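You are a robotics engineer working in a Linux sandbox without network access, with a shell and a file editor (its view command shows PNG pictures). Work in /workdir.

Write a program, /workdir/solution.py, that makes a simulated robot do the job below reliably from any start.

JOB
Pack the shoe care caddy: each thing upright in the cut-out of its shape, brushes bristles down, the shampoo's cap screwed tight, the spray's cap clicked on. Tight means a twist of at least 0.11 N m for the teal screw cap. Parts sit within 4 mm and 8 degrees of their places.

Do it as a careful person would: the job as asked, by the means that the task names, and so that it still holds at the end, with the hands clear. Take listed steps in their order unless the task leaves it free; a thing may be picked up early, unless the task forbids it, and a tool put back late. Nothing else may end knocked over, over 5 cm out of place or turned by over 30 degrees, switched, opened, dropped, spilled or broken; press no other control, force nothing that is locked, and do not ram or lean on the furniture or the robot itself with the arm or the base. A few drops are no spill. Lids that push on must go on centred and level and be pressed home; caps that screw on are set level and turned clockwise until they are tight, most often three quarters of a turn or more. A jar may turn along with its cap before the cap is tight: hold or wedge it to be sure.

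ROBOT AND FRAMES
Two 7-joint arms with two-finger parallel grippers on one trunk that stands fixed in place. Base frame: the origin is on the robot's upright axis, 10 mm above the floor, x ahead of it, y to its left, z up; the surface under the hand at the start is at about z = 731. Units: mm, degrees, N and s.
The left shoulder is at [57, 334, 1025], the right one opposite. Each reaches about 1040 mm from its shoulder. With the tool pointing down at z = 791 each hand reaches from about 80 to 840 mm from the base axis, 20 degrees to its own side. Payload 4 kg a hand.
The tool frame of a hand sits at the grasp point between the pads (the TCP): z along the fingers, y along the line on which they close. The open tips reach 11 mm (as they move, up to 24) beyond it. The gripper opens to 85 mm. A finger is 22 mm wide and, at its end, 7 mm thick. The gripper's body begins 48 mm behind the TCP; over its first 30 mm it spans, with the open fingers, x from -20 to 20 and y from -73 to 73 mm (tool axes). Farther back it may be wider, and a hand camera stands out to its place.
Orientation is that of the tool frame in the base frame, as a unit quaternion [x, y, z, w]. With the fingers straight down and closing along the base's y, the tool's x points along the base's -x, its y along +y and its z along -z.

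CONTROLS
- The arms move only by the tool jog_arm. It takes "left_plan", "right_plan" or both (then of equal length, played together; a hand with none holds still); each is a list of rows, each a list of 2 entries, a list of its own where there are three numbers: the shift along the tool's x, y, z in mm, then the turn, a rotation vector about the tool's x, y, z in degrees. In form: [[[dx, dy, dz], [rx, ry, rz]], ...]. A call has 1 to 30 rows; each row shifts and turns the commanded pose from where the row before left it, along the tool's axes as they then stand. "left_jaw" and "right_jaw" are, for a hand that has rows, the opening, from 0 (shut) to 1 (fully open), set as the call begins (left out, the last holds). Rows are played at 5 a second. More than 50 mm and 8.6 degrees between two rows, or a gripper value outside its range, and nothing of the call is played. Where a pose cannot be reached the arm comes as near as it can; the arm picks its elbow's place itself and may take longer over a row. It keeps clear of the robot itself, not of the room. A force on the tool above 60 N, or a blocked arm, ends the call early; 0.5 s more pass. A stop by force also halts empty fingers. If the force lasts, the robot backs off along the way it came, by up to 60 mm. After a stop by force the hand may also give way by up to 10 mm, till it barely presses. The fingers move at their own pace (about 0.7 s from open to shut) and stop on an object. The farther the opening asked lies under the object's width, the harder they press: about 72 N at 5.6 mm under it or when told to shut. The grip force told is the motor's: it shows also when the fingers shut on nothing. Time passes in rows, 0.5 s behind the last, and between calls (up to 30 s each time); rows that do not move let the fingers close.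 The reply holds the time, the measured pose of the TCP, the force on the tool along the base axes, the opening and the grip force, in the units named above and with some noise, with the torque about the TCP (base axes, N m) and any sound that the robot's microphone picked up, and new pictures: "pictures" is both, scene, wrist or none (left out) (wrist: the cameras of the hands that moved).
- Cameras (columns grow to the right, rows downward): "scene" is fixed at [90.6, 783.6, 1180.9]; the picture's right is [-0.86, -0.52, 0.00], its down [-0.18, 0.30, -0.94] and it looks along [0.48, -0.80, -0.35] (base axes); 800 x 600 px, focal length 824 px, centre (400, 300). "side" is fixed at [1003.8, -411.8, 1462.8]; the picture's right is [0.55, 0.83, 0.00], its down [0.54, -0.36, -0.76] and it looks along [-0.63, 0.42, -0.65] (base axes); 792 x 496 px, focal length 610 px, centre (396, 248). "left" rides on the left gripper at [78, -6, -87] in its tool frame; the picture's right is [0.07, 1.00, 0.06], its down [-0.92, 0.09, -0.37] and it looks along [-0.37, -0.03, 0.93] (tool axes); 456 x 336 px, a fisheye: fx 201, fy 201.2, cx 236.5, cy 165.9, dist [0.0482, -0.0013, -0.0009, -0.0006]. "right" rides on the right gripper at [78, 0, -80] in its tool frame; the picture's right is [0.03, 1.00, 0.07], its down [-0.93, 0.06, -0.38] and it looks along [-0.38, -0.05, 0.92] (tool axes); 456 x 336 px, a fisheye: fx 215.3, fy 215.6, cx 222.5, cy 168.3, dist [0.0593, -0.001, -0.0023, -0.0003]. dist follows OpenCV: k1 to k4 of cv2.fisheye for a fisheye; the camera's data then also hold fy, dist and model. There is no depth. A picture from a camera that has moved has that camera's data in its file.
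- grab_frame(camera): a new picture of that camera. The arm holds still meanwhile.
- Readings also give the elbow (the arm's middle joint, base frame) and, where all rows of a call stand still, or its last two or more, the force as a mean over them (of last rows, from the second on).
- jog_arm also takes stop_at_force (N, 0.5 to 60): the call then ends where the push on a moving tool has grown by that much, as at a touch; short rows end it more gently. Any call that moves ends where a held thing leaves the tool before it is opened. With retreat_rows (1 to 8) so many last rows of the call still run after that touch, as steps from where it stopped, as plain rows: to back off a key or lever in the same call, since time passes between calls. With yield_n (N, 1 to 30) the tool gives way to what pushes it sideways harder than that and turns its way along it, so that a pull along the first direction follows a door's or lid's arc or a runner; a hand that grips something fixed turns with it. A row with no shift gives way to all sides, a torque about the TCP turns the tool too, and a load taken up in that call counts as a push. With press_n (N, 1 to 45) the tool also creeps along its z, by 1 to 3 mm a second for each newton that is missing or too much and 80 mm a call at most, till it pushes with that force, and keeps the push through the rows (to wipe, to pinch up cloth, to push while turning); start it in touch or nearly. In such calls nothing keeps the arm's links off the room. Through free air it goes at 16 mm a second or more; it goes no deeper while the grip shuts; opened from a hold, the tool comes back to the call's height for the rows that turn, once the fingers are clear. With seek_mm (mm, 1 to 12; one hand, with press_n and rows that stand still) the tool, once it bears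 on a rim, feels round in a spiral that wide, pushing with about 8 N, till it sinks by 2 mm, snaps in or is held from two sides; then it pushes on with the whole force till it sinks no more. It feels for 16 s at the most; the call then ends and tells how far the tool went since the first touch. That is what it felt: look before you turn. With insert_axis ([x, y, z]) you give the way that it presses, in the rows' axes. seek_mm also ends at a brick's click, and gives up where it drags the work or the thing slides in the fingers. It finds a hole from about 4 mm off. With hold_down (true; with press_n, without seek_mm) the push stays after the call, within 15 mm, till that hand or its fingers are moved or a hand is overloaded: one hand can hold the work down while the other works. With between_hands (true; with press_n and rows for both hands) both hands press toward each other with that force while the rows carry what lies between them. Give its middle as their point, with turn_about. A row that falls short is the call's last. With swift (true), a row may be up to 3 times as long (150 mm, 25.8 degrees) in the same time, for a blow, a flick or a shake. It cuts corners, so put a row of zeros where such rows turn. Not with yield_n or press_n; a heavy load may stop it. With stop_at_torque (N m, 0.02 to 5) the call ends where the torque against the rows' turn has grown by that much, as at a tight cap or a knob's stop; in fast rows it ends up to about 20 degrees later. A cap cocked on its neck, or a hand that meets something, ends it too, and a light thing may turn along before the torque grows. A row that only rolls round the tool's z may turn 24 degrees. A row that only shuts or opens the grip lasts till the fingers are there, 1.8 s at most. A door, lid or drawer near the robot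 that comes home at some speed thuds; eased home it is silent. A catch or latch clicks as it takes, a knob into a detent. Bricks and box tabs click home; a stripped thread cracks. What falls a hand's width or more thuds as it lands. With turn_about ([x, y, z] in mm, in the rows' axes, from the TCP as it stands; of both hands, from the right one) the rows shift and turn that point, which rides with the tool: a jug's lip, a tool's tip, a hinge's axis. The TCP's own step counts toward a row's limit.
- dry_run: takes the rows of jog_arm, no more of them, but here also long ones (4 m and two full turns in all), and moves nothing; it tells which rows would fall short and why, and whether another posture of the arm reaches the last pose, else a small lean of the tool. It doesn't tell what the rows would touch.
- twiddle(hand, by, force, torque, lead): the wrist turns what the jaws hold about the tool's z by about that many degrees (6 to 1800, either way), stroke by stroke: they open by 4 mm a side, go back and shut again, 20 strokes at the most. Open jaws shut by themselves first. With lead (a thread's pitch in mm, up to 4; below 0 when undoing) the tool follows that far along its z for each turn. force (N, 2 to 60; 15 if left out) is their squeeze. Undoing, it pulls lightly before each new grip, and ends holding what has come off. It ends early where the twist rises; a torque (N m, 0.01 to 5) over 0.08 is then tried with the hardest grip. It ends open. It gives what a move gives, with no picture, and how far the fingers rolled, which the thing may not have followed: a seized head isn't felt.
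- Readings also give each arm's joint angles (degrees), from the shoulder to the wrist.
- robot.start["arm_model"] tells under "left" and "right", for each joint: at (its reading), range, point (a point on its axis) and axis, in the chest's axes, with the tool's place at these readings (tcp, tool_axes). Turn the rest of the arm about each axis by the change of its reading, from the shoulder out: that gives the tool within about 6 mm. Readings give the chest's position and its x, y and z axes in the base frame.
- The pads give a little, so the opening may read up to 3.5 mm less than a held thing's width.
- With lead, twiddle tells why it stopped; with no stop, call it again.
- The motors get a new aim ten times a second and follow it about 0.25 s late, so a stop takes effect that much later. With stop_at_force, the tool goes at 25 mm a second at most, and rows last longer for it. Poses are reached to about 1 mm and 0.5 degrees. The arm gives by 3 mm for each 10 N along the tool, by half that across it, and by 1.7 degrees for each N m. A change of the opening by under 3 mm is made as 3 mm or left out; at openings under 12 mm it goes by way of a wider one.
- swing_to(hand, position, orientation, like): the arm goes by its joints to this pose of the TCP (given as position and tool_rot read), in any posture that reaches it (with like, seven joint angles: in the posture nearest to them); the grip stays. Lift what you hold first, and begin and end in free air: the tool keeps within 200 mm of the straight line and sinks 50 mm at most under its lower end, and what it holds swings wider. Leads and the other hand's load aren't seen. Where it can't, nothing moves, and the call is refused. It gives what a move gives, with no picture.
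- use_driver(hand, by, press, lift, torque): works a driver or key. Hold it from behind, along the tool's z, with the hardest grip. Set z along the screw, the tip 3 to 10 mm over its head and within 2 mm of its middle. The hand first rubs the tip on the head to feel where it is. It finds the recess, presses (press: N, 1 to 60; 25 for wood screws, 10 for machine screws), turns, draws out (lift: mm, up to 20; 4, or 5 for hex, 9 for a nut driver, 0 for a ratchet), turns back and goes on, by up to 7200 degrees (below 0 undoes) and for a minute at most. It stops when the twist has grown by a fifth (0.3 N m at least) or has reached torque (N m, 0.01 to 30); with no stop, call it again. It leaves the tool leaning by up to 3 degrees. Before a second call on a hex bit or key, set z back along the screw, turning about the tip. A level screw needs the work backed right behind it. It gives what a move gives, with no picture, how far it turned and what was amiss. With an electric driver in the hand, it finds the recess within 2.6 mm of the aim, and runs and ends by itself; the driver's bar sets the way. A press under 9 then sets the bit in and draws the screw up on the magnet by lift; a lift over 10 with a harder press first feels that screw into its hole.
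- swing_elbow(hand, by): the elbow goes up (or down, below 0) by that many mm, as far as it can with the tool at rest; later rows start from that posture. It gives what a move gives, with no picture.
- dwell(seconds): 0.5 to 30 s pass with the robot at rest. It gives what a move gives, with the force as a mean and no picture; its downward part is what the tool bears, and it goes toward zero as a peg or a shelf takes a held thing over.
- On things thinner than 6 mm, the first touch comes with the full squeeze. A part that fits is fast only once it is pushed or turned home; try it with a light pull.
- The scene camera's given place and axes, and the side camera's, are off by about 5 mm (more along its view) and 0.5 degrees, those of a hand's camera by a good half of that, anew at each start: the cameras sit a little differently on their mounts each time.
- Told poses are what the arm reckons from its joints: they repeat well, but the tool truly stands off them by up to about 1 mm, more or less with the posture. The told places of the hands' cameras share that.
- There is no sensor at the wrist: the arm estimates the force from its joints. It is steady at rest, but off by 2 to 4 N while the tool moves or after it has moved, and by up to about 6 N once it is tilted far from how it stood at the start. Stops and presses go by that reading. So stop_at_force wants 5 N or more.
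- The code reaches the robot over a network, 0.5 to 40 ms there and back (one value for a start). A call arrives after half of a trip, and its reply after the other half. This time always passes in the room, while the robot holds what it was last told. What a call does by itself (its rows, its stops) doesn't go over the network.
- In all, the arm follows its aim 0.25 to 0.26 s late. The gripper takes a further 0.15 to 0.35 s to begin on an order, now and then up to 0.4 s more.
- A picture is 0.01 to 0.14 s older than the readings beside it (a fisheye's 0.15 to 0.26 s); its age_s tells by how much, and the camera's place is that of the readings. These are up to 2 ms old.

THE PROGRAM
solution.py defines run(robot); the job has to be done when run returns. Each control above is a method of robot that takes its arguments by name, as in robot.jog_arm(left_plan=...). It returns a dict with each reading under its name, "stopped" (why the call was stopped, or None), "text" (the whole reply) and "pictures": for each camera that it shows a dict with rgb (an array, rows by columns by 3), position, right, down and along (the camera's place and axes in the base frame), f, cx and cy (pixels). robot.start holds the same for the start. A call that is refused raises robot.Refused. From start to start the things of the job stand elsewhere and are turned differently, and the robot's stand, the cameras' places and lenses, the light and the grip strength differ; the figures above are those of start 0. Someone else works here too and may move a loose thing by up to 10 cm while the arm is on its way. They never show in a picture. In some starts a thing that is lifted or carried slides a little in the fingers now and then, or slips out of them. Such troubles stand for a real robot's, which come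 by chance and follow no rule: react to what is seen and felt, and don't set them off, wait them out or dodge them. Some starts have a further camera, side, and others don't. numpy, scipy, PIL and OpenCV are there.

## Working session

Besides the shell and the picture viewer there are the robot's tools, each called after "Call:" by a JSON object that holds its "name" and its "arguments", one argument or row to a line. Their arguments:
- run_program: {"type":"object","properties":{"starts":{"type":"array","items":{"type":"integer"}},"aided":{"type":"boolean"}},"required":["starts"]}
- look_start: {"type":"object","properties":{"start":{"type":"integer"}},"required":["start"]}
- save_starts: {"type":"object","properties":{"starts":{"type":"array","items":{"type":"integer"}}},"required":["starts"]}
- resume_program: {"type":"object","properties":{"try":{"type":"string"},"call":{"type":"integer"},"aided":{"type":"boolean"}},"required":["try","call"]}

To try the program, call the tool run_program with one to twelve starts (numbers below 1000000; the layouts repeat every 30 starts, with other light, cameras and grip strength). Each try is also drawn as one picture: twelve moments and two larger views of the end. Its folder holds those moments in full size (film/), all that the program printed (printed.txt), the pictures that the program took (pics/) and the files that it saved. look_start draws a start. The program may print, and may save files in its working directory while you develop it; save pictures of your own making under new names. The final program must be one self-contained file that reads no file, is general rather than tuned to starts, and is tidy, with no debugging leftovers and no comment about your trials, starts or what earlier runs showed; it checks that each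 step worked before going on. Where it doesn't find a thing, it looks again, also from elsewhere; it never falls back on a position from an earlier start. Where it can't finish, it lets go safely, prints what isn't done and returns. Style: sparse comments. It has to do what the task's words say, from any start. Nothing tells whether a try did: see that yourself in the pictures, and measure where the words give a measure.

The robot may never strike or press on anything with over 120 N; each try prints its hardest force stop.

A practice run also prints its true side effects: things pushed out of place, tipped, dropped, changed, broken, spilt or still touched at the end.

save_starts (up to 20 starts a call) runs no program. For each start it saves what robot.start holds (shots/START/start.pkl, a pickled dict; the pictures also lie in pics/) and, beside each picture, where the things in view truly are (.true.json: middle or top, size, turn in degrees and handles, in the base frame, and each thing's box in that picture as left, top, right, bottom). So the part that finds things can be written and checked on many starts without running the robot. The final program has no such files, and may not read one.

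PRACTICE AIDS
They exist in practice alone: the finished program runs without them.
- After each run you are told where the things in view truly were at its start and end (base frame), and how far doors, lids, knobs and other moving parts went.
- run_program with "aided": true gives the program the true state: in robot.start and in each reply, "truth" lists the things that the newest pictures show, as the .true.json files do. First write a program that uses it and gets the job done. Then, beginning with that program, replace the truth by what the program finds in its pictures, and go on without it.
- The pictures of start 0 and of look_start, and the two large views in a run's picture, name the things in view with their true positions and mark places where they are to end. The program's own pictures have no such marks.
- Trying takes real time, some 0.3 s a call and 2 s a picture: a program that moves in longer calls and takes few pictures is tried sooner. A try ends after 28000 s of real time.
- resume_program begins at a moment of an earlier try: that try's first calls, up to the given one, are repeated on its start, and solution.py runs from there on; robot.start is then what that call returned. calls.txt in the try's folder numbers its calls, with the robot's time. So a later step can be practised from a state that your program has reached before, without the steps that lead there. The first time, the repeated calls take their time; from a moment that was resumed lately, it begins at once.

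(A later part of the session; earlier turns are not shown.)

Call:
{"name": "run_program", "arguments": {
  "starts": [91,96,100,101,116,113,119,109,107,110,98],
  "aided": true
}}

```text
start 91: the program ran to its end; ended at 130 s after 66 calls; force stops 0; side effects: none; picture: runs/012_start91/film.png
truly, at the start (base frame, mm): shoe care caddy middle [592.0, -13.0, 680.0], turned 31.0 degrees; shoe shampoo bottle middle [740.0, 215.0, 679.0], turned 19.0 degrees; rain guard spray can middle [367.0, -381.0, 720.0], turned -105.0 degrees; whitener stick middle [485.0, 287.0, 703.0], turned 158.0 degrees; red lace packet middle [558.0, -239.0, 693.0], turned -10.0 degrees; long sole brush middle [403.0, -229.0, 684.0], turned 52.0 degrees; oval soft brush middle [621.0, 272.0, 684.0], turned 128.0 degrees; yellow suede eraser middle [536.0, -298.0, 683.0], turned -150.0 degrees; leather wax tin middle [396.0, 70.0, 681.0], turned -1.0 degrees; teal screw cap middle [446.0, 184.0, 675.0], turned -113.0 degrees; white spray cap middle [553.0, -398.0, 681.0], turned -11.0 degrees; dish soap flip lid middle [787.0, 404.0, 900.0], turned to 88.0 degrees (shut 0.0, open 150.0); green brush pot middle [687.0, 362.0, 697.0], turned 116.0 degrees; red brush pot middle [641.0, 464.0, 697.0], turned 72.0 degrees; dish soap bottle middle [806.0, 397.0, 769.0], turned 162.0 degrees; care kit work board middle [516.0, -60.0, 661.0], turned -93.0 degrees
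truly, at the end (base frame, mm): shoe care caddy middle [592.0, -13.0, 680.0], turned 31.0 degrees; shoe shampoo bottle middle [740.0, 215.0, 679.0], turned 19.0 degrees; rain guard spray can middle [367.0, -381.0, 720.0], turned -105.0 degrees; whitener stick middle [485.0, 287.0, 703.0], turned 158.0 degrees; red lace packet middle [558.0, -239.0, 693.0], turned -10.0 degrees; long sole brush middle [403.0, -229.0, 684.0], turned 52.0 degrees; oval soft brush middle [621.0, 272.0, 684.0], turned 128.0 degrees; yellow suede eraser middle [536.0, -298.0, 683.0], turned -150.0 degrees; leather wax tin middle [396.0, 70.0, 681.0], turned -1.0 degrees; teal screw cap middle [446.0, 184.0, 675.0], turned -113.0 degrees; white spray cap middle [553.0, -398.0, 681.0], turned -11.0 degrees; care kit work board middle [516.0, -60.0, 661.0], turned -93.0 degrees; olive towel middle [880.0, -376.0, 693.0], its own corners [[721.0, -446.0, 684.0], [712.0, -310.0, 668.0], [736.0, -312.0, 694.0], [718.0, -447.0, 694.0]], 16% lying open; white left trainer tongue middle [837.0, -131.0, 791.0], turned to 45.9 degrees (shut 0.0, open 150.0); red brush pot middle [641.0, 464.0, 697.0], turned 72.0 degrees; white left trainer middle [866.0, -137.0, 732.0], turned -178.0 degrees
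truly, parts that move: dish soap flip lid turns from 0 (shut) to 150 (open) degrees: 88 at the start, 88 to 88 on the way, 88 at the end; white left trainer tongue turns from 0 (shut) to 150 (open) degrees: 45.9 at the start, 45.9 to 45.9 on the way, 45.9 at the end

start 96: the program ran to its end; ended at 141 s after 73 calls; force stops 0; side effects: none; picture: runs/012_start96/film.png
truly, at the start (base frame, mm): shoe care caddy middle [562.0, 41.0, 768.0], turned 11.0 degrees; shoe shampoo bottle middle [640.0, 408.0, 805.0], turned -74.0 degrees; rain guard spray can middle [706.0, -189.0, 813.0], turned -38.0 degrees; whitener stick middle [677.0, 244.0, 794.0], turned 52.0 degrees; red lace packet middle [595.0, -384.0, 759.0], turned 86.0 degrees; long sole brush middle [679.0, -267.0, 772.0], turned -30.0 degrees; oval soft brush middle [347.0, 309.0, 772.0], turned 14.0 degrees; yellow suede eraser middle [404.0, -254.0, 771.0], turned -160.0 degrees; leather wax tin middle [412.0, -184.0, 770.0], turned -96.0 degrees; teal screw cap middle [497.0, 407.0, 763.0], turned 108.0 degrees; white spray cap middle [369.0, -56.0, 769.0], turned 34.0 degrees; care kit work board middle [530.0, 57.0, 748.0], turned -84.0 degrees; green brush pot middle [657.0, 557.0, 788.0], turned 86.0 degrees; dish soap flip lid middle [753.0, 598.0, 1034.0], turned to 88.0 degrees (shut 0.0, open 150.0)
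truly, at the end (base frame, mm): shoe care caddy middle [562.0, 41.0, 768.0], turned 11.0 degrees; shoe shampoo bottle middle [640.0, 408.0, 805.0], turned -74.0 degrees; rain guard spray can middle [706.0, -189.0, 813.0], turned -38.0 degrees; whitener stick middle [677.0, 244.0, 794.0], turned 52.0 degrees; red lace packet middle [595.0, -384.0, 759.0], turned 86.0 degrees; long sole brush middle [679.0, -267.0, 772.0], turned -30.0 degrees; oval soft brush middle [347.0, 309.0, 772.0], turned 14.0 degrees; yellow suede eraser middle [404.0, -254.0, 771.0], turned -160.0 degrees; leather wax tin middle [412.0, -184.0, 770.0], turned -96.0 degrees; teal screw cap middle [497.0, 407.0, 763.0], turned 108.0 degrees; white spray cap middle [369.0, -56.0, 769.0], turned 34.0 degrees; red brush pot middle [595.0, 663.0, 788.0], turned 96.0 degrees; green brush pot middle [657.0, 557.0, 788.0], turned 86.0 degrees; dish soap flip lid middle [753.0, 598.0, 1034.0], turned to 88.0 degrees (shut 0.0, open 150.0)
truly, parts that move: dish soap flip lid turns from 0 (shut) to 150 (open) degrees: 88 at the start, 88 to 88 on the way, 88 at the end; white left trainer tongue turns from 0 (shut) to 150 (open) degrees: 45.8 at the start, 45.8 to 45.8 on the way, 45.8 at the end

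start 100: the program ran to its end; ended at 141 s after 66 calls; force stops 0; side effects: none; picture: runs/012_start100/film.png
truly, at the start (base frame, mm): shoe care caddy middle [576.0, -78.0, 733.0], turned -89.0 degrees; shoe shampoo bottle middle [680.0, 118.0, 768.0], turned -152.0 degrees; rain guard spray can middle [367.0, -257.0, 775.0], turned -113.0 degrees; whitener stick middle [360.0, 190.0, 757.0], turned -148.0 degrees; red lace packet middle [596.0, -370.0, 747.0], turned -98.0 degrees; long sole brush middle [422.0, -100.0, 737.0], turned 59.0 degrees; oval soft brush middle [500.0, 119.0, 737.0], turned -17.0 degrees; yellow suede eraser middle [657.0, -259.0, 736.0], turned -31.0 degrees; leather wax tin middle [494.0, 278.0, 734.0], turned -43.0 degrees; teal screw cap middle [708.0, -29.0, 721.0], turned -97.0 degrees; white spray cap middle [460.0, -360.0, 734.0], turned 105.0 degrees; care kit work board middle [512.0, -73.0, 714.0], turned -90.0 degrees; dish soap flip lid middle [747.0, 412.0, 967.0], turned to 88.0 degrees (shut 0.0, open 150.0); green brush pot middle [629.0, 385.0, 748.0], turned 61.0 degrees; dish soap bottle middle [766.0, 419.0, 828.0], turned -158.0 degrees; white left trainer tongue middle [860.0, -124.0, 845.0], turned to 45.9 degrees (shut 0.0, open 150.0)
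truly, at the end (base frame, mm): shoe care caddy middle [576.0, -78.0, 733.0], turned -89.0 degrees; shoe shampoo bottle middle [680.0, 118.0, 768.0], turned -152.0 degrees; rain guard spray can middle [367.0, -257.0, 775.0], turned -113.0 degrees; whitener stick middle [360.0, 190.0, 757.0], turned -148.0 degrees; red lace packet middle [596.0, -370.0, 747.0], turned -98.0 degrees; long sole brush middle [422.0, -100.0, 737.0], turned 59.0 degrees; oval soft brush middle [500.0, 119.0, 737.0], turned -17.0 degrees; yellow suede eraser middle [657.0, -259.0, 736.0], turned -31.0 degrees; leather wax tin middle [494.0, 278.0, 734.0], turned -43.0 degrees; teal screw cap middle [708.0, -29.0, 721.0], turned -97.0 degrees; white spray cap middle [460.0, -360.0, 734.0], turned 105.0 degrees; care kit work board middle [512.0, -73.0, 714.0], turned -90.0 degrees; olive towel middle [915.0, -383.0, 747.0], its own corners [[752.0, -467.0, 738.0], [734.0, -324.0, 720.0], [759.0, -326.0, 747.0], [748.0, -467.0, 748.0]], 16% lying open; white left trainer tongue middle [860.0, -124.0, 845.0], turned to 45.9 degrees (shut 0.0, open 150.0); red brush pot middle [633.0, 488.0, 748.0], turned 90.0 degrees; white left trainer middle [889.0, -128.0, 786.0], turned -175.0 degrees
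truly, parts that move: dish soap flip lid turns from 0 (shut) to 150 (open) degrees: 88 at the start, 88 to 88 on the way, 88 at the end; white left trainer tongue turns from 0 (shut) to 150 (open) degrees: 45.9 at the start, 45.9 to 45.9 on the way, 45.9 at the end

start 101: the program ran to its end; ended at 148 s after 69 calls; force stops 0; side effects: none; picture: runs/012_start101/film.png
truly, at the start (base frame, mm): shoe care caddy middle [675.0, 21.0, 723.0], turned -71.0 degrees; shoe shampoo bottle middle [480.0, -10.0, 758.0], turned -21.0 degrees; rain guard spray can middle [650.0, -258.0, 765.0], turned -173.0 degrees; whitener stick middle [434.0, 196.0, 747.0], turned -163.0 degrees; red lace packet middle [504.0, -110.0, 736.0], turned 53.0 degrees; long sole brush middle [659.0, -394.0, 727.0], turned 4.0 degrees; oval soft brush middle [639.0, 374.0, 713.0], turned -5.0 degrees; yellow suede eraser middle [396.0, 36.0, 726.0], turned 113.0 degrees; leather wax tin middle [393.0, 102.0, 724.0], turned -66.0 degrees; teal screw cap middle [458.0, 84.0, 718.0], turned 8.0 degrees; white spray cap middle [446.0, -161.0, 724.0], turned 132.0 degrees; care kit work board middle [568.0, -39.0, 703.0], turned -84.0 degrees
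truly, at the end (base frame, mm): shoe care caddy middle [675.0, 21.0, 723.0], turned -71.0 degrees; shoe shampoo bottle middle [480.0, -10.0, 758.0], turned -21.0 degrees; rain guard spray can middle [650.0, -258.0, 765.0], turned -173.0 degrees; whitener stick middle [434.0, 196.0, 747.0], turned -163.0 degrees; red lace packet middle [504.0, -110.0, 736.0], turned 53.0 degrees; long sole brush middle [659.0, -394.0, 727.0], turned 4.0 degrees; oval soft brush middle [639.0, 374.0, 713.0], turned -5.0 degrees; yellow suede eraser middle [396.0, 36.0, 726.0], turned 113.0 degrees; leather wax tin middle [393.0, 102.0, 724.0], turned -66.0 degrees; teal screw cap middle [458.0, 84.0, 718.0], turned 8.0 degrees; white spray cap middle [446.0, -161.0, 724.0], turned 132.0 degrees; olive towel middle [1001.0, -305.0, 736.0], its own corners [[848.0, -406.0, 727.0], [815.0, -265.0, 710.0], [840.0, -265.0, 737.0], [844.0, -406.0, 738.0]], 16% lying open; white left trainer tongue middle [920.0, -53.0, 833.0], turned to 45.9 degrees (shut 0.0, open 150.0); care kit work board middle [568.0, -39.0, 703.0], turned -84.0 degrees; white left trainer middle [950.0, -54.0, 775.0], turned -169.0 degrees; red brush pot middle [630.0, 532.0, 740.0], turned 96.0 degrees
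truly, parts that move: dish soap flip lid turns from 0 (shut) to 150 (open) degrees: 88 at the start, 88 to 88 on the way, 88 at the end; white left trainer tongue turns from 0 (shut) to 150 (open) degrees: 45.9 at the start, 45.9 to 45.9 on the way, 45.9 at the end

start 116: the program ran to its end; ended at 150 s after 69 calls; force stops 0; side effects: none; picture: runs/012_start116/film.png
truly, at the start (base frame, mm): shoe care caddy middle [606.0, -1.0, 783.0], turned -80.0 degrees; shoe shampoo bottle middle [474.0, -16.0, 820.0], turned -85.0 degrees; rain guard spray can middle [605.0, -323.0, 828.0], turned 26.0 degrees; whitener stick middle [709.0, 174.0, 809.0], turned 17.0 degrees; red lace packet middle [582.0, -415.0, 797.0], turned 29.0 degrees; long sole brush middle [474.0, -383.0, 787.0], turned -57.0 degrees; oval soft brush middle [722.0, 363.0, 787.0], turned 57.0 degrees; yellow suede eraser middle [357.0, 106.0, 778.0], turned 163.0 degrees; leather wax tin middle [489.0, 332.0, 784.0], turned 114.0 degrees; teal screw cap middle [417.0, 214.0, 777.0], turned 145.0 degrees; white spray cap middle [397.0, -254.0, 784.0], turned -66.0 degrees; care kit work board middle [555.0, -10.0, 762.0], turned -91.0 degrees
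truly, at the end (base frame, mm): shoe care caddy middle [606.0, -1.0, 783.0], turned -80.0 degrees; shoe shampoo bottle middle [474.0, -16.0, 820.0], turned -85.0 degrees; rain guard spray can middle [605.0, -323.0, 828.0], turned 26.0 degrees; whitener stick middle [709.0, 174.0, 809.0], turned 17.0 degrees; red lace packet middle [582.0, -415.0, 797.0], turned 29.0 degrees; long sole brush middle [474.0, -383.0, 787.0], turned -57.0 degrees; oval soft brush middle [722.0, 363.0, 787.0], turned 57.0 degrees; yellow suede eraser middle [357.0, 106.0, 778.0], turned 163.0 degrees; leather wax tin middle [489.0, 332.0, 784.0], turned 114.0 degrees; teal screw cap middle [417.0, 214.0, 777.0], turned 145.0 degrees; white spray cap middle [397.0, -254.0, 784.0], turned -66.0 degrees; care kit work board middle [555.0, -10.0, 762.0], turned -91.0 degrees; red brush pot middle [634.0, 589.0, 799.0], turned 92.0 degrees; olive towel middle [987.0, -353.0, 798.0], its own corners [[808.0, -440.0, 788.0], [793.0, -284.0, 769.0], [819.0, -288.0, 797.0], [803.0, -439.0, 800.0]], 16% lying open; white left trainer tongue middle [929.0, -72.0, 907.0], turned to 45.9 degrees (shut 0.0, open 150.0)
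truly, parts that move: white left trainer tongue turns from 0 (shut) to 150 (open) degrees: 45.9 at the start, 45.9 to 45.9 on the way, 45.9 at the end; dish soap flip lid turns from 0 (shut) to 150 (open) degrees: 88 at the start, 88 to 88 on the way, 88 at the end

start 113: the program ran to its end; ended at 141 s after 66 calls; force stops 0; side effects: none; picture: runs/012_start113/film.png
truly, at the start (base frame, mm): shoe care caddy middle [676.0, -27.0, 725.0], turned -88.0 degrees; shoe shampoo bottle middle [683.0, 287.0, 760.0], turned 53.0 degrees; rain guard spray can middle [582.0, -265.0, 767.0], turned -35.0 degrees; whitener stick middle [782.0, 160.0, 749.0], turned -178.0 degrees; red lace packet middle [623.0, -452.0, 716.0], turned 150.0 degrees; long sole brush middle [528.0, -205.0, 729.0], turned -119.0 degrees; oval soft brush middle [557.0, 176.0, 729.0], turned 51.0 degrees; yellow suede eraser middle [549.0, -358.0, 728.0], turned -140.0 degrees; leather wax tin middle [633.0, 169.0, 726.0], turned -129.0 degrees; teal screw cap middle [689.0, 354.0, 720.0], turned 177.0 degrees; white spray cap middle [474.0, -147.0, 726.0], turned -123.0 degrees; care kit work board middle [633.0, -15.0, 705.0], turned -94.0 degrees
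truly, at the end (base frame, mm): shoe care caddy middle [676.0, -27.0, 725.0], turned -88.0 degrees; shoe shampoo bottle middle [683.0, 287.0, 760.0], turned 53.0 degrees; rain guard spray can middle [582.0, -265.0, 767.0], turned -35.0 degrees; whitener stick middle [782.0, 160.0, 749.0], turned -178.0 degrees; red lace packet middle [623.0, -452.0, 716.0], turned 150.0 degrees; long sole brush middle [528.0, -205.0, 729.0], turned -119.0 degrees; oval soft brush middle [557.0, 176.0, 729.0], turned 51.0 degrees; yellow suede eraser middle [549.0, -358.0, 728.0], turned -140.0 degrees; leather wax tin middle [633.0, 169.0, 726.0], turned -129.0 degrees; teal screw cap middle [689.0, 354.0, 720.0], turned 177.0 degrees; white spray cap middle [474.0, -147.0, 726.0], turned -123.0 degrees; care kit work board middle [633.0, -15.0, 705.0], turned -94.0 degrees
truly, parts that move: white left trainer tongue turns from 0 (shut) to 150 (open) degrees: 45.9 at the start, 45.9 to 45.9 on the way, 45.9 at the end; dish soap flip lid turns from 0 (shut) to 150 (open) degrees: 88 at the start, 88 to 88 on the way, 88 at the end

start 119: the program ran to its end; ended at 130 s after 64 calls; force stops 0; side effects: none; picture: runs/012_start119/film.png
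truly, at the start (base frame, mm): shoe care caddy middle [704.0, 35.0, 711.0], turned 89.0 degrees; shoe shampoo bottle middle [796.0, 241.0, 745.0], turned 84.0 degrees; rain guard spray can middle [649.0, -308.0, 752.0], turned 18.0 degrees; whitener stick middle [728.0, 229.0, 735.0], turned -64.0 degrees; red lace packet middle [675.0, -410.0, 702.0], turned 7.0 degrees; long sole brush middle [511.0, -283.0, 714.0], turned -119.0 degrees; oval soft brush middle [602.0, 233.0, 714.0], turned -56.0 degrees; yellow suede eraser middle [491.0, 234.0, 714.0], turned -22.0 degrees; leather wax tin middle [496.0, 115.0, 712.0], turned 96.0 degrees; teal screw cap middle [698.0, 369.0, 706.0], turned 43.0 degrees; white spray cap middle [516.0, -134.0, 712.0], turned -9.0 degrees; care kit work board middle [637.0, 11.0, 691.0], turned -91.0 degrees; dish soap flip lid middle [895.0, 438.0, 949.0], turned to 88.0 degrees (shut 0.0, open 150.0); green brush pot middle [733.0, 451.0, 727.0], turned 125.0 degrees
truly, at the end (base frame, mm): shoe care caddy middle [704.0, 35.0, 711.0], turned 89.0 degrees; shoe shampoo bottle middle [796.0, 241.0, 745.0], turned 84.0 degrees; rain guard spray can middle [649.0, -308.0, 752.0], turned 18.0 degrees; whitener stick middle [728.0, 229.0, 735.0], turned -64.0 degrees; red lace packet middle [675.0, -410.0, 702.0], turned 7.0 degrees; long sole brush middle [511.0, -283.0, 714.0], turned -119.0 degrees; oval soft brush middle [602.0, 233.0, 714.0], turned -56.0 degrees; yellow suede eraser middle [491.0, 234.0, 714.0], turned -22.0 degrees; leather wax tin middle [496.0, 115.0, 712.0], turned 96.0 degrees; teal screw cap middle [698.0, 369.0, 706.0], turned 43.0 degrees; white spray cap middle [516.0, -134.0, 712.0], turned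 -9.0 degrees; care kit work board middle [637.0, 11.0, 691.0], turned -91.0 degrees; olive towel middle [1026.0, -307.0, 724.0], its own corners [[862.0, -385.0, 715.0], [850.0, -242.0, 698.0], [874.0, -246.0, 724.0], [858.0, -384.0, 726.0]], 16% lying open; white left trainer tongue middle [974.0, -53.0, 826.0], turned to 45.9 degrees (shut 0.0, open 150.0)
truly, parts that move: dish soap flip lid turns from 0 (shut) to 150 (open) degrees: 88 at the start, 88 to 88 on the way, 88 at the end; white left trainer tongue turns from 0 (shut) to 150 (open) degrees: 45.9 at the start, 45.9 to 45.9 on the way, 45.9 at the end

start 109: the program ran to its end; ended at 127 s after 64 calls; force stops 0; side effects: none; picture: runs/012_start109/film.png
truly, at the start (base frame, mm): shoe care caddy middle [581.0, -145.0, 728.0], turned 22.0 degrees; shoe shampoo bottle middle [370.0, 102.0, 763.0], turned 147.0 degrees; rain guard spray can middle [455.0, -496.0, 759.0], turned -102.0 degrees; whitener stick middle [666.0, 159.0, 741.0], turned 43.0 degrees; red lace packet middle [468.0, -416.0, 741.0], turned -59.0 degrees; long sole brush middle [632.0, -393.0, 732.0], turned -96.0 degrees; oval soft brush middle [502.0, 225.0, 732.0], turned -14.0 degrees; yellow suede eraser middle [405.0, -413.0, 731.0], turned -179.0 degrees; leather wax tin middle [324.0, -37.0, 725.0], turned 0.0 degrees; teal screw cap middle [374.0, -111.0, 723.0], turned -169.0 degrees; white spray cap middle [689.0, -280.0, 723.0], turned -114.0 degrees; care kit work board middle [502.0, -108.0, 709.0], turned -87.0 degrees; white left trainer tongue middle [846.0, -148.0, 845.0], turned to 45.8 degrees (shut 0.0, open 150.0); dish soap flip lid middle [702.0, 380.0, 963.0],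 turned to 88.0 degrees (shut 0.0, open 150.0); green brush pot middle [605.0, 333.0, 745.0], turned 77.0 degrees; olive towel middle [918.0, -401.0, 742.0], its own corners [[758.0, -491.0, 733.0], [734.0, -350.0, 716.0], [759.0, -351.0, 742.0], [755.0, -492.0, 743.0]], 16% lying open
truly, at the end (base frame, mm): shoe care caddy middle [581.0, -145.0, 728.0], turned 22.0 degrees; shoe shampoo bottle middle [370.0, 102.0, 763.0], turned 147.0 degrees; rain guard spray can middle [455.0, -496.0, 759.0], turned -102.0 degrees; whitener stick middle [666.0, 159.0, 741.0], turned 43.0 degrees; red lace packet middle [468.0, -416.0, 741.0], turned -59.0 degrees; long sole brush middle [632.0, -393.0, 732.0], turned -96.0 degrees; oval soft brush middle [502.0, 225.0, 732.0], turned -14.0 degrees; yellow suede eraser middle [405.0, -413.0, 731.0], turned -179.0 degrees; leather wax tin middle [324.0, -37.0, 725.0], turned 0.0 degrees; teal screw cap middle [374.0, -111.0, 723.0], turned -169.0 degrees; white spray cap middle [689.0, -280.0, 723.0], turned -114.0 degrees; red brush pot middle [577.0, 447.0, 745.0], turned 115.0 degrees; dish soap flip lid middle [702.0, 380.0, 963.0], turned to 88.0 degrees (shut 0.0, open 150.0); green brush pot middle [605.0, 333.0, 745.0], turned 77.0 degrees; care kit work board middle [502.0, -108.0, 709.0], turned -87.0 degrees
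truly, parts that move: white left trainer tongue turns from 0 (shut) to 150 (open) degrees: 45.8 at the start, 45.8 to 45.8 on the way, 45.8 at the end; dish soap flip lid turns from 0 (shut) to 150 (open) degrees: 88 at the start, 88 to 88 on the way, 88 at the end

start 107: the program ran to its end; ended at 130 s after 63 calls; force stops 0; side effects: none; picture: runs/012_start107/film.png
truly, at the start (base frame, mm): shoe care caddy middle [685.0, 20.0, 772.0], turned 178.0 degrees; shoe shampoo bottle middle [697.0, 232.0, 809.0], turned -15.0 degrees; rain guard spray can middle [746.0, -326.0, 817.0], turned 28.0 degrees; whitener stick middle [743.0, 196.0, 798.0], turned -19.0 degrees; red lace packet middle [489.0, -403.0, 787.0], turned 6.0 degrees; long sole brush middle [615.0, -382.0, 776.0], turned 42.0 degrees; oval soft brush middle [703.0, 331.0, 776.0], turned -116.0 degrees; yellow suede eraser middle [488.0, -190.0, 775.0], turned -90.0 degrees; leather wax tin middle [437.0, 25.0, 773.0], turned -158.0 degrees; teal screw cap middle [606.0, 284.0, 767.0], turned 93.0 degrees; white spray cap middle [422.0, -149.0, 773.0], turned -68.0 degrees; care kit work board middle [596.0, -8.0, 751.0], turned -91.0 degrees; green brush pot middle [734.0, 475.0, 787.0], turned 119.0 degrees; dish soap flip lid middle [867.0, 473.0, 1025.0], turned to 88.0 degrees (shut 0.0, open 150.0)
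truly, at the end (base frame, mm): shoe care caddy middle [685.0, 20.0, 772.0], turned 178.0 degrees; shoe shampoo bottle middle [697.0, 232.0, 809.0], turned -15.0 degrees; rain guard spray can middle [746.0, -326.0, 817.0], turned 28.0 degrees; whitener stick middle [743.0, 196.0, 798.0], turned -19.0 degrees; red lace packet middle [489.0, -403.0, 787.0], turned 6.0 degrees; long sole brush middle [615.0, -382.0, 776.0], turned 42.0 degrees; oval soft brush middle [703.0, 331.0, 776.0], turned -116.0 degrees; yellow suede eraser middle [488.0, -190.0, 775.0], turned -90.0 degrees; leather wax tin middle [437.0, 25.0, 773.0], turned -158.0 degrees; teal screw cap middle [606.0, 284.0, 767.0], turned 93.0 degrees; white spray cap middle [422.0, -149.0, 773.0], turned -68.0 degrees; care kit work board middle [596.0, -8.0, 751.0], turned -91.0 degrees
truly, parts that move: dish soap flip lid turns from 0 (shut) to 150 (open) degrees: 88 at the start, 88 to 88 on the way, 88 at the end; white left trainer tongue turns from 0 (shut) to 150 (open) degrees: 45.8 at the start, 45.8 to 45.8 on the way, 45.8 at the end

start 110: the program ran to its end; ended at 131 s after 65 calls; force stops 0; side effects: none; picture: runs/012_start110/film.png
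truly, at the start (base frame, mm): shoe care caddy middle [607.0, -27.0, 810.0], turned -100.0 degrees; shoe shampoo bottle middle [617.0, 185.0, 849.0], turned 22.0 degrees; rain guard spray can middle [487.0, -351.0, 857.0], turned 67.0 degrees; whitener stick middle [605.0, 328.0, 837.0], turned 20.0 degrees; red lace packet middle [531.0, -296.0, 826.0], turned 136.0 degrees; long sole brush middle [740.0, -374.0, 815.0], turned -158.0 degrees; oval soft brush middle [724.0, 354.0, 815.0], turned 161.0 degrees; yellow suede eraser middle [420.0, -445.0, 814.0], turned -118.0 degrees; leather wax tin middle [448.0, 51.0, 812.0], turned 101.0 degrees; teal screw cap middle [538.0, 207.0, 805.0], turned -93.0 degrees; white spray cap middle [506.0, -452.0, 811.0], turned -60.0 degrees; care kit work board middle [566.0, -49.0, 789.0], turned -87.0 degrees
truly, at the end (base frame, mm): shoe care caddy middle [607.0, -27.0, 810.0], turned -100.0 degrees; shoe shampoo bottle middle [617.0, 185.0, 849.0], turned 22.0 degrees; rain guard spray can middle [487.0, -351.0, 857.0], turned 67.0 degrees; whitener stick middle [605.0, 328.0, 837.0], turned 20.0 degrees; red lace packet middle [531.0, -296.0, 826.0], turned 136.0 degrees; long sole brush middle [740.0, -374.0, 815.0], turned -158.0 degrees; oval soft brush middle [724.0, 354.0, 815.0], turned 161.0 degrees; yellow suede eraser middle [420.0, -445.0, 814.0], turned -118.0 degrees; leather wax tin middle [448.0, 51.0, 812.0], turned 101.0 degrees; teal screw cap middle [538.0, 207.0, 805.0], turned -93.0 degrees; white spray cap middle [506.0, -452.0, 811.0], turned -60.0 degrees; care kit work board middle [566.0, -49.0, 789.0], turned -87.0 degrees; red brush pot middle [651.0, 580.0, 832.0], turned 75.0 degrees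; green brush pot middle [665.0, 463.0, 832.0], turned 104.0 degrees
truly, parts that move: white left trainer tongue turns from 0 (shut) to 150 (open) degrees: 45.8 at the start, 45.8 to 45.8 on the way, 45.8 at the end; dish soap flip lid turns from 0 (shut) to 150 (open) degrees: 88 at the start, 88 to 88 on the way, 88 at the end

start 98: the program ran to its end; ended at 145 s after 68 calls; force stops 0; side effects: none; picture: runs/012_start98/film.png
truly, at the start (base frame, mm): shoe care caddy middle [698.0, -73.0, 696.0], turned -97.0 degrees; shoe shampoo bottle middle [699.0, 192.0, 729.0], turned 106.0 degrees; rain guard spray can middle [549.0, -407.0, 736.0], turned -150.0 degrees; whitener stick middle [788.0, 128.0, 719.0], turned -53.0 degrees; red lace packet middle [761.0, -273.0, 709.0], turned -45.0 degrees; long sole brush middle [541.0, -260.0, 699.0], turned 35.0 degrees; oval soft brush middle [582.0, 139.0, 699.0], turned 139.0 degrees; yellow suede eraser middle [499.0, 110.0, 698.0], turned -152.0 degrees; leather wax tin middle [506.0, 11.0, 697.0], turned 147.0 degrees; teal screw cap middle [589.0, 221.0, 691.0], turned -1.0 degrees; white spray cap middle [654.0, -403.0, 697.0], turned -89.0 degrees; care kit work board middle [645.0, -57.0, 677.0], turned -90.0 degrees; dish soap flip lid middle [888.0, 379.0, 920.0], turned to 88.0 degrees (shut 0.0, open 150.0); green brush pot middle [801.0, 373.0, 714.0], turned 50.0 degrees; red brush pot middle [758.0, 479.0, 714.0], turned 90.0 degrees; dish soap bottle middle [901.0, 394.0, 787.0], turned -129.0 degrees
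truly, at the end (base frame, mm): shoe care caddy middle [698.0, -73.0, 696.0], turned -97.0 degrees; shoe shampoo bottle middle [699.0, 192.0, 729.0], turned 106.0 degrees; rain guard spray can middle [549.0, -407.0, 736.0], turned -150.0 degrees; whitener stick middle [788.0, 128.0, 719.0], turned -53.0 degrees; red lace packet middle [761.0, -273.0, 709.0], turned -45.0 degrees; long sole brush middle [541.0, -260.0, 699.0], turned 35.0 degrees; oval soft brush middle [582.0, 139.0, 699.0], turned 139.0 degrees; yellow suede eraser middle [499.0, 110.0, 698.0], turned -152.0 degrees; leather wax tin middle [506.0, 11.0, 697.0], turned 147.0 degrees; teal screw cap middle [589.0, 221.0, 691.0], turned -1.0 degrees; white spray cap middle [654.0, -403.0, 697.0], turned -89.0 degrees; care kit work board middle [645.0, -57.0, 677.0], turned -90.0 degrees
truly, parts that move: dish soap flip lid turns from 0 (shut) to 150 (open) degrees: 88 at the start, 88 to 88 on the way, 88 at the end; white left trainer tongue turns from 0 (shut) to 150 (open) degrees: 45.9 at the start, 45.9 to 45.9 on the way, 45.9 at the end
```

```bash
cd /workdir; for d in runs/012_*; do echo $d $(grep -v '^ *$' $d/printed.txt | grep -v '\[\]$' | grep -v '^{' | cut -c1-260 | tr '\n' ' '); done
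```

```text
runs/012_start100 cutouts 0.8185232 inliers 0.96474195 caddy err [-0.99 0.49] 0.2668788321263946 -0.007059688832754207 0.07985943842567167
runs/012_start101 cutouts 0.8705952 inliers 0.97132087 caddy err [-0.21 0.66] 1.6386307812599625 -0.007958738521629427 0.2610787405840824
runs/012_start107 cutouts 0.94478136 inliers 0.9733709 caddy err [-0.39 -0.64] 0.3810449663567397 -0.005025951594982425 0.025818796357327756
runs/012_start109 cutouts 0.9217689 inliers 0.9721938 caddy err [ 0.18 -0.18] -0.3401120852564645 -0.005741838186870907 0.1042530353313964
runs/012_start110 cutouts 0.93728775 inliers 0.9894047 caddy err [ 0.47 -0.6 ] 2.025011850451392 -0.007766843641971555 0.4504447893619954
runs/012_start113 cutouts 0.9284361 inliers 0.9871544 caddy err [0.15 0.28] -0.40553378463175704 -0.008827526931839191 -0.23891910756697143
runs/012_start116 cutouts 0.95384455 inliers 0.979451 caddy err [-0.16 0.52] -0.7443510167203158 -0.006099095250502895 -0.3711363728677384 swing_elbow right 0 [459.4 -15.9 946.1] yaw 120 [15. -0.] q [ 175. -35. 128. 94. 19. 54. -109.] elb [ 297. -334. 1373.] t 125.3 ['right hand out of reach, approached as far as the arm can: row 1']
runs/012_start119 cutouts 0.94598997 inliers 0.98508334 caddy err [-0.22 0.54] -0.0817052817064905 -0.0057478146695885135 0.20211773388018628
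runs/012_start91 cutouts 0.9433237 inliers 0.9600747 caddy err [0.54 0.18] 0.1616205308496319 -0.0060044097871168045 -0.3014942566423855
runs/012_start96 swing_elbow left 0 [532. 39.5 934.9] yaw -0 [ 0. -15.] q [175. -53. 102. 90. 67. 77. 99.] elb [ 392. 344. 1284.] t 64.3 ['left hand out of reach, approached as far as the arm can: row 1'] jog_arm left 30 [549.3 32.8 947.1] yaw -147 [-3. -7.] q [ 175. -60. 94. 78. 66. 87. -106.] elb [ 423. 348. 1238.] t 76.2 ['left hand out of reach, approached as far as the arm can: row 21 (row 21: joint 1 at its end (1 is at the shoulder); short swing_elbow left 0 [549.3 32.7 947.4] yaw -147 [-3. -7.] q [ 175. -60. 94. 78. 66. 87. -106.] elb [ 422. 348. 1239.] t 77.8 ['left hand out of reach, approached as far as the arm can: row 1'] jog_arm left 9 [555. 39.3 948.2] yaw -156 [-2. -5.] q [175. -63. 92. 76. 68. 91. -96.] elb [ 431. 349. 1222.] t 79.1 ['left hand out of reach, approached as far as the arm can: row 4 (row 4: joint 1 at its end (1 is at the shoulder); short by 3.0 mm swing_elbow left 0 [554.9 39.2 948.3] yaw -156 [-2. -5.] q [175. -61. 95. 75. 64. 89. -94.] elb [ 423. 347. 1237.] t 80.1 ['left hand out of reach, approached as far as the arm can: row 1'] cutouts 0.93592966 inliers 0.9804252 caddy err [ 0.52 -0.5 ] 1.2234957170326197 -0.00747481979457798 0.379258262020997 swing_elbow left 0 [389. 125. 987.9] yaw -90 [15. 0.] q [ 176. -36. 110. 95. 40. 89. -163.] elb [ 303. 335. 1369.] t 95.0 ['left hand out of reach, approached as far as the arm can: row 1'] swing_elbow left 0 [653.3 261.7 937.9] yaw 120 [15. 0.] q [174. -52. 136. 58. 47. 88. 28.] elb [ 391. 347. 1285.] t 116.9 ['left hand out of reach, approached as far as the arm can: row 1']
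runs/012_start98 cutouts 0.8094909 inliers 0.97914463 caddy err [0.01 0.04] 0.3473783308336351 -0.0033490747471850435 -0.43373002197324695
```

```bash
cd /workdir && grep ' left ' runs/012_start96/printed.txt | head -6 | cut -c1-170;  grep ' right ' runs/012_start116/printed.txt | tail -12 | cut -c1-170; python - <<'EOF'
import re,glob,numpy as np
for side in ('left','right'):
    Q=[]
    for f in glob.glob('/workdir/runs/012_*/printed.txt'):
        for l in open(f):
            m=re.search(r' '+side+r' \d+ .* q \[(.*?)\]',l)
            if m: Q.append(np.array(m.group(1).split(),float))
    print(side,np.percentile(Q,[0,3,25,50,75,97,100],axis=0).round())
EOF
```

```text
    swing_elbow left 0 [ 455.8  295.6 1036.2] yaw -0 [-0. -0.] q [148. -16. 136.  95.  12.  74. 166.] elb [ 163.  375. 1431.] t 2.1 []
    jog_arm left 26 [ 329.9  520.  1095.3] yaw -180 [-0. -0.] q [109.  -2. 147.  96.   1.  82.  38.] elb [  79.  334. 1445.] t 7.8 []
    jog_arm left 28 [532.1  39.3 934.6] yaw -0 [  0. -15.] q [175. -53. 102.  90.  67.  77.  99.] elb [ 392.  344. 1284.] t 63.4 []
    swing_elbow left 0 [532.   39.5 934.9] yaw -0 [  0. -15.] q [175. -53. 102.  90.  67.  77.  99.] elb [ 392.  344. 1284.] t 64.3 ['left hand out of reach, approached a
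    jog_arm left 19 [571.6  73.4 932.5] yaw 90 [-30.  -0.] q [153. -60. 102.  86.  39.  58.  43.] elb [ 388.  482. 1240.] t 68.6 []
    swing_elbow left 0 [571.8  73.  932.6] yaw 90 [-30.  -0.] q [171. -39. 150.  85. -14.  52.  84.] elb [ 324.  353. 1352.] t 71.4 []
    jog_arm right 9 [413.  -66.7 989.3] yaw 90 [-15.   0.] q [  71.   32.   45.   83.   -9.   80. -117.] elb [ 141. -115. 1378.] t 49.0 []
    jog_arm right 17 [ 329.7 -520.2 1055.5] yaw 180 [0. 0.] q [ 71. -19.  88. 103.  20.  79.  12.] elb [  27. -459. 1424.] t 53.0 []
    swing_elbow right 0 [ 329.7 -520.2 1056.3] yaw -180 [-0.  0.] q [ 72.  -8. 101. 103.   9.  76.  27.] elb [  55. -388. 1442.] t 120.5 []
    jog_arm right 15 [459.3 -15.7 945.9] yaw 120 [15. -0.] q [ 175.  -35.  128.   94.   19.   54. -109.] elb [ 298. -334. 1372.] t 124.5 []
    swing_elbow right 0 [459.4 -15.9 946.1] yaw 120 [15. -0.] q [ 175.  -35.  128.   94.   19.   54. -109.] elb [ 297. -334. 1373.] t 125.3 ['right hand out of reach, app
    jog_arm right 15 [ 393.1 -250.1  941.4] yaw 180 [ 0. 30.] q [150. -53. 108.  91.  29.  95. -48.] elb [ 352. -486. 1284.] t 128.9 []
    swing_elbow right 0 [ 393.5 -249.8  941.9] yaw 180 [ 0. 30.] q [166. -36. 147.  90.   9.  88. -22.] elb [ 304. -372. 1366.] t 131.0 []
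    jog_arm right 23 [ 559.9 -392.7  946.1] yaw -60 [-15.  -0.] q [144. -47. 112.  86.  56.  85.  82.] elb [ 315. -498. 1315.] t 136.1 []
    swing_elbow right 0 [ 560.1 -392.6  945.9] yaw -60 [-15.   0.] q [166. -33. 158.  86.  29.  68. 104.] elb [ 282. -369. 1381.] t 138.4 []
    jog_arm right 23 [ 470.9 -379.3  940.9] yaw 180 [-0. 30.] q [154. -47. 142.  73.  22.  99. -12.] elb [ 339. -449. 1317.] t 143.5 []
    swing_elbow right 0 [ 471.  -379.2  941.3] yaw 180 [-0. 30.] q [163. -43. 161.  73.  13.  96.  -2.] elb [ 338. -397. 1334.] t 145.0 []
    jog_arm right 24 [ 589.9 -356.7  949.8] yaw 60 [ -0. -15.] q [ 150.  -28.  144.   96.   22.   47. -133.] elb [ 239. -416. 1396.] t 150.3 []
left [[ -43.  -63.  -43.   33.  -68.   29. -163.]
 [ -31.  -58.  -34.   36.  -37.   36. -130.]
 [  10.   19.  -11.   57.  -13.   58.  -95.]
 [  25.   39.   12.   77.   -2.   67.  -26.]
 [  47.   51.   27.   94.   21.   78.   49.]
 [ 175.   63.  140.  116.   65.   91.  138.]
 [ 176.   68.  169.  124.   72.  106.  169.]]
right [[ -58.  -53.  -57.   26.  -57.   34. -166.]
 [ -34.  -34.  -40.   39.  -50.   43. -121.]
 [  10.   27.  -10.   62.  -15.   61.  -79.]
 [  21.   38.   13.   81.    0.   70.  -22.]
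 [  39.   47.   29.   94.   18.   79.   33.]
 [ 150.   58.  123.  113.   50.   95.  137.]
 [ 175.   66.  161.  126.   56.  107.  158.]]
```

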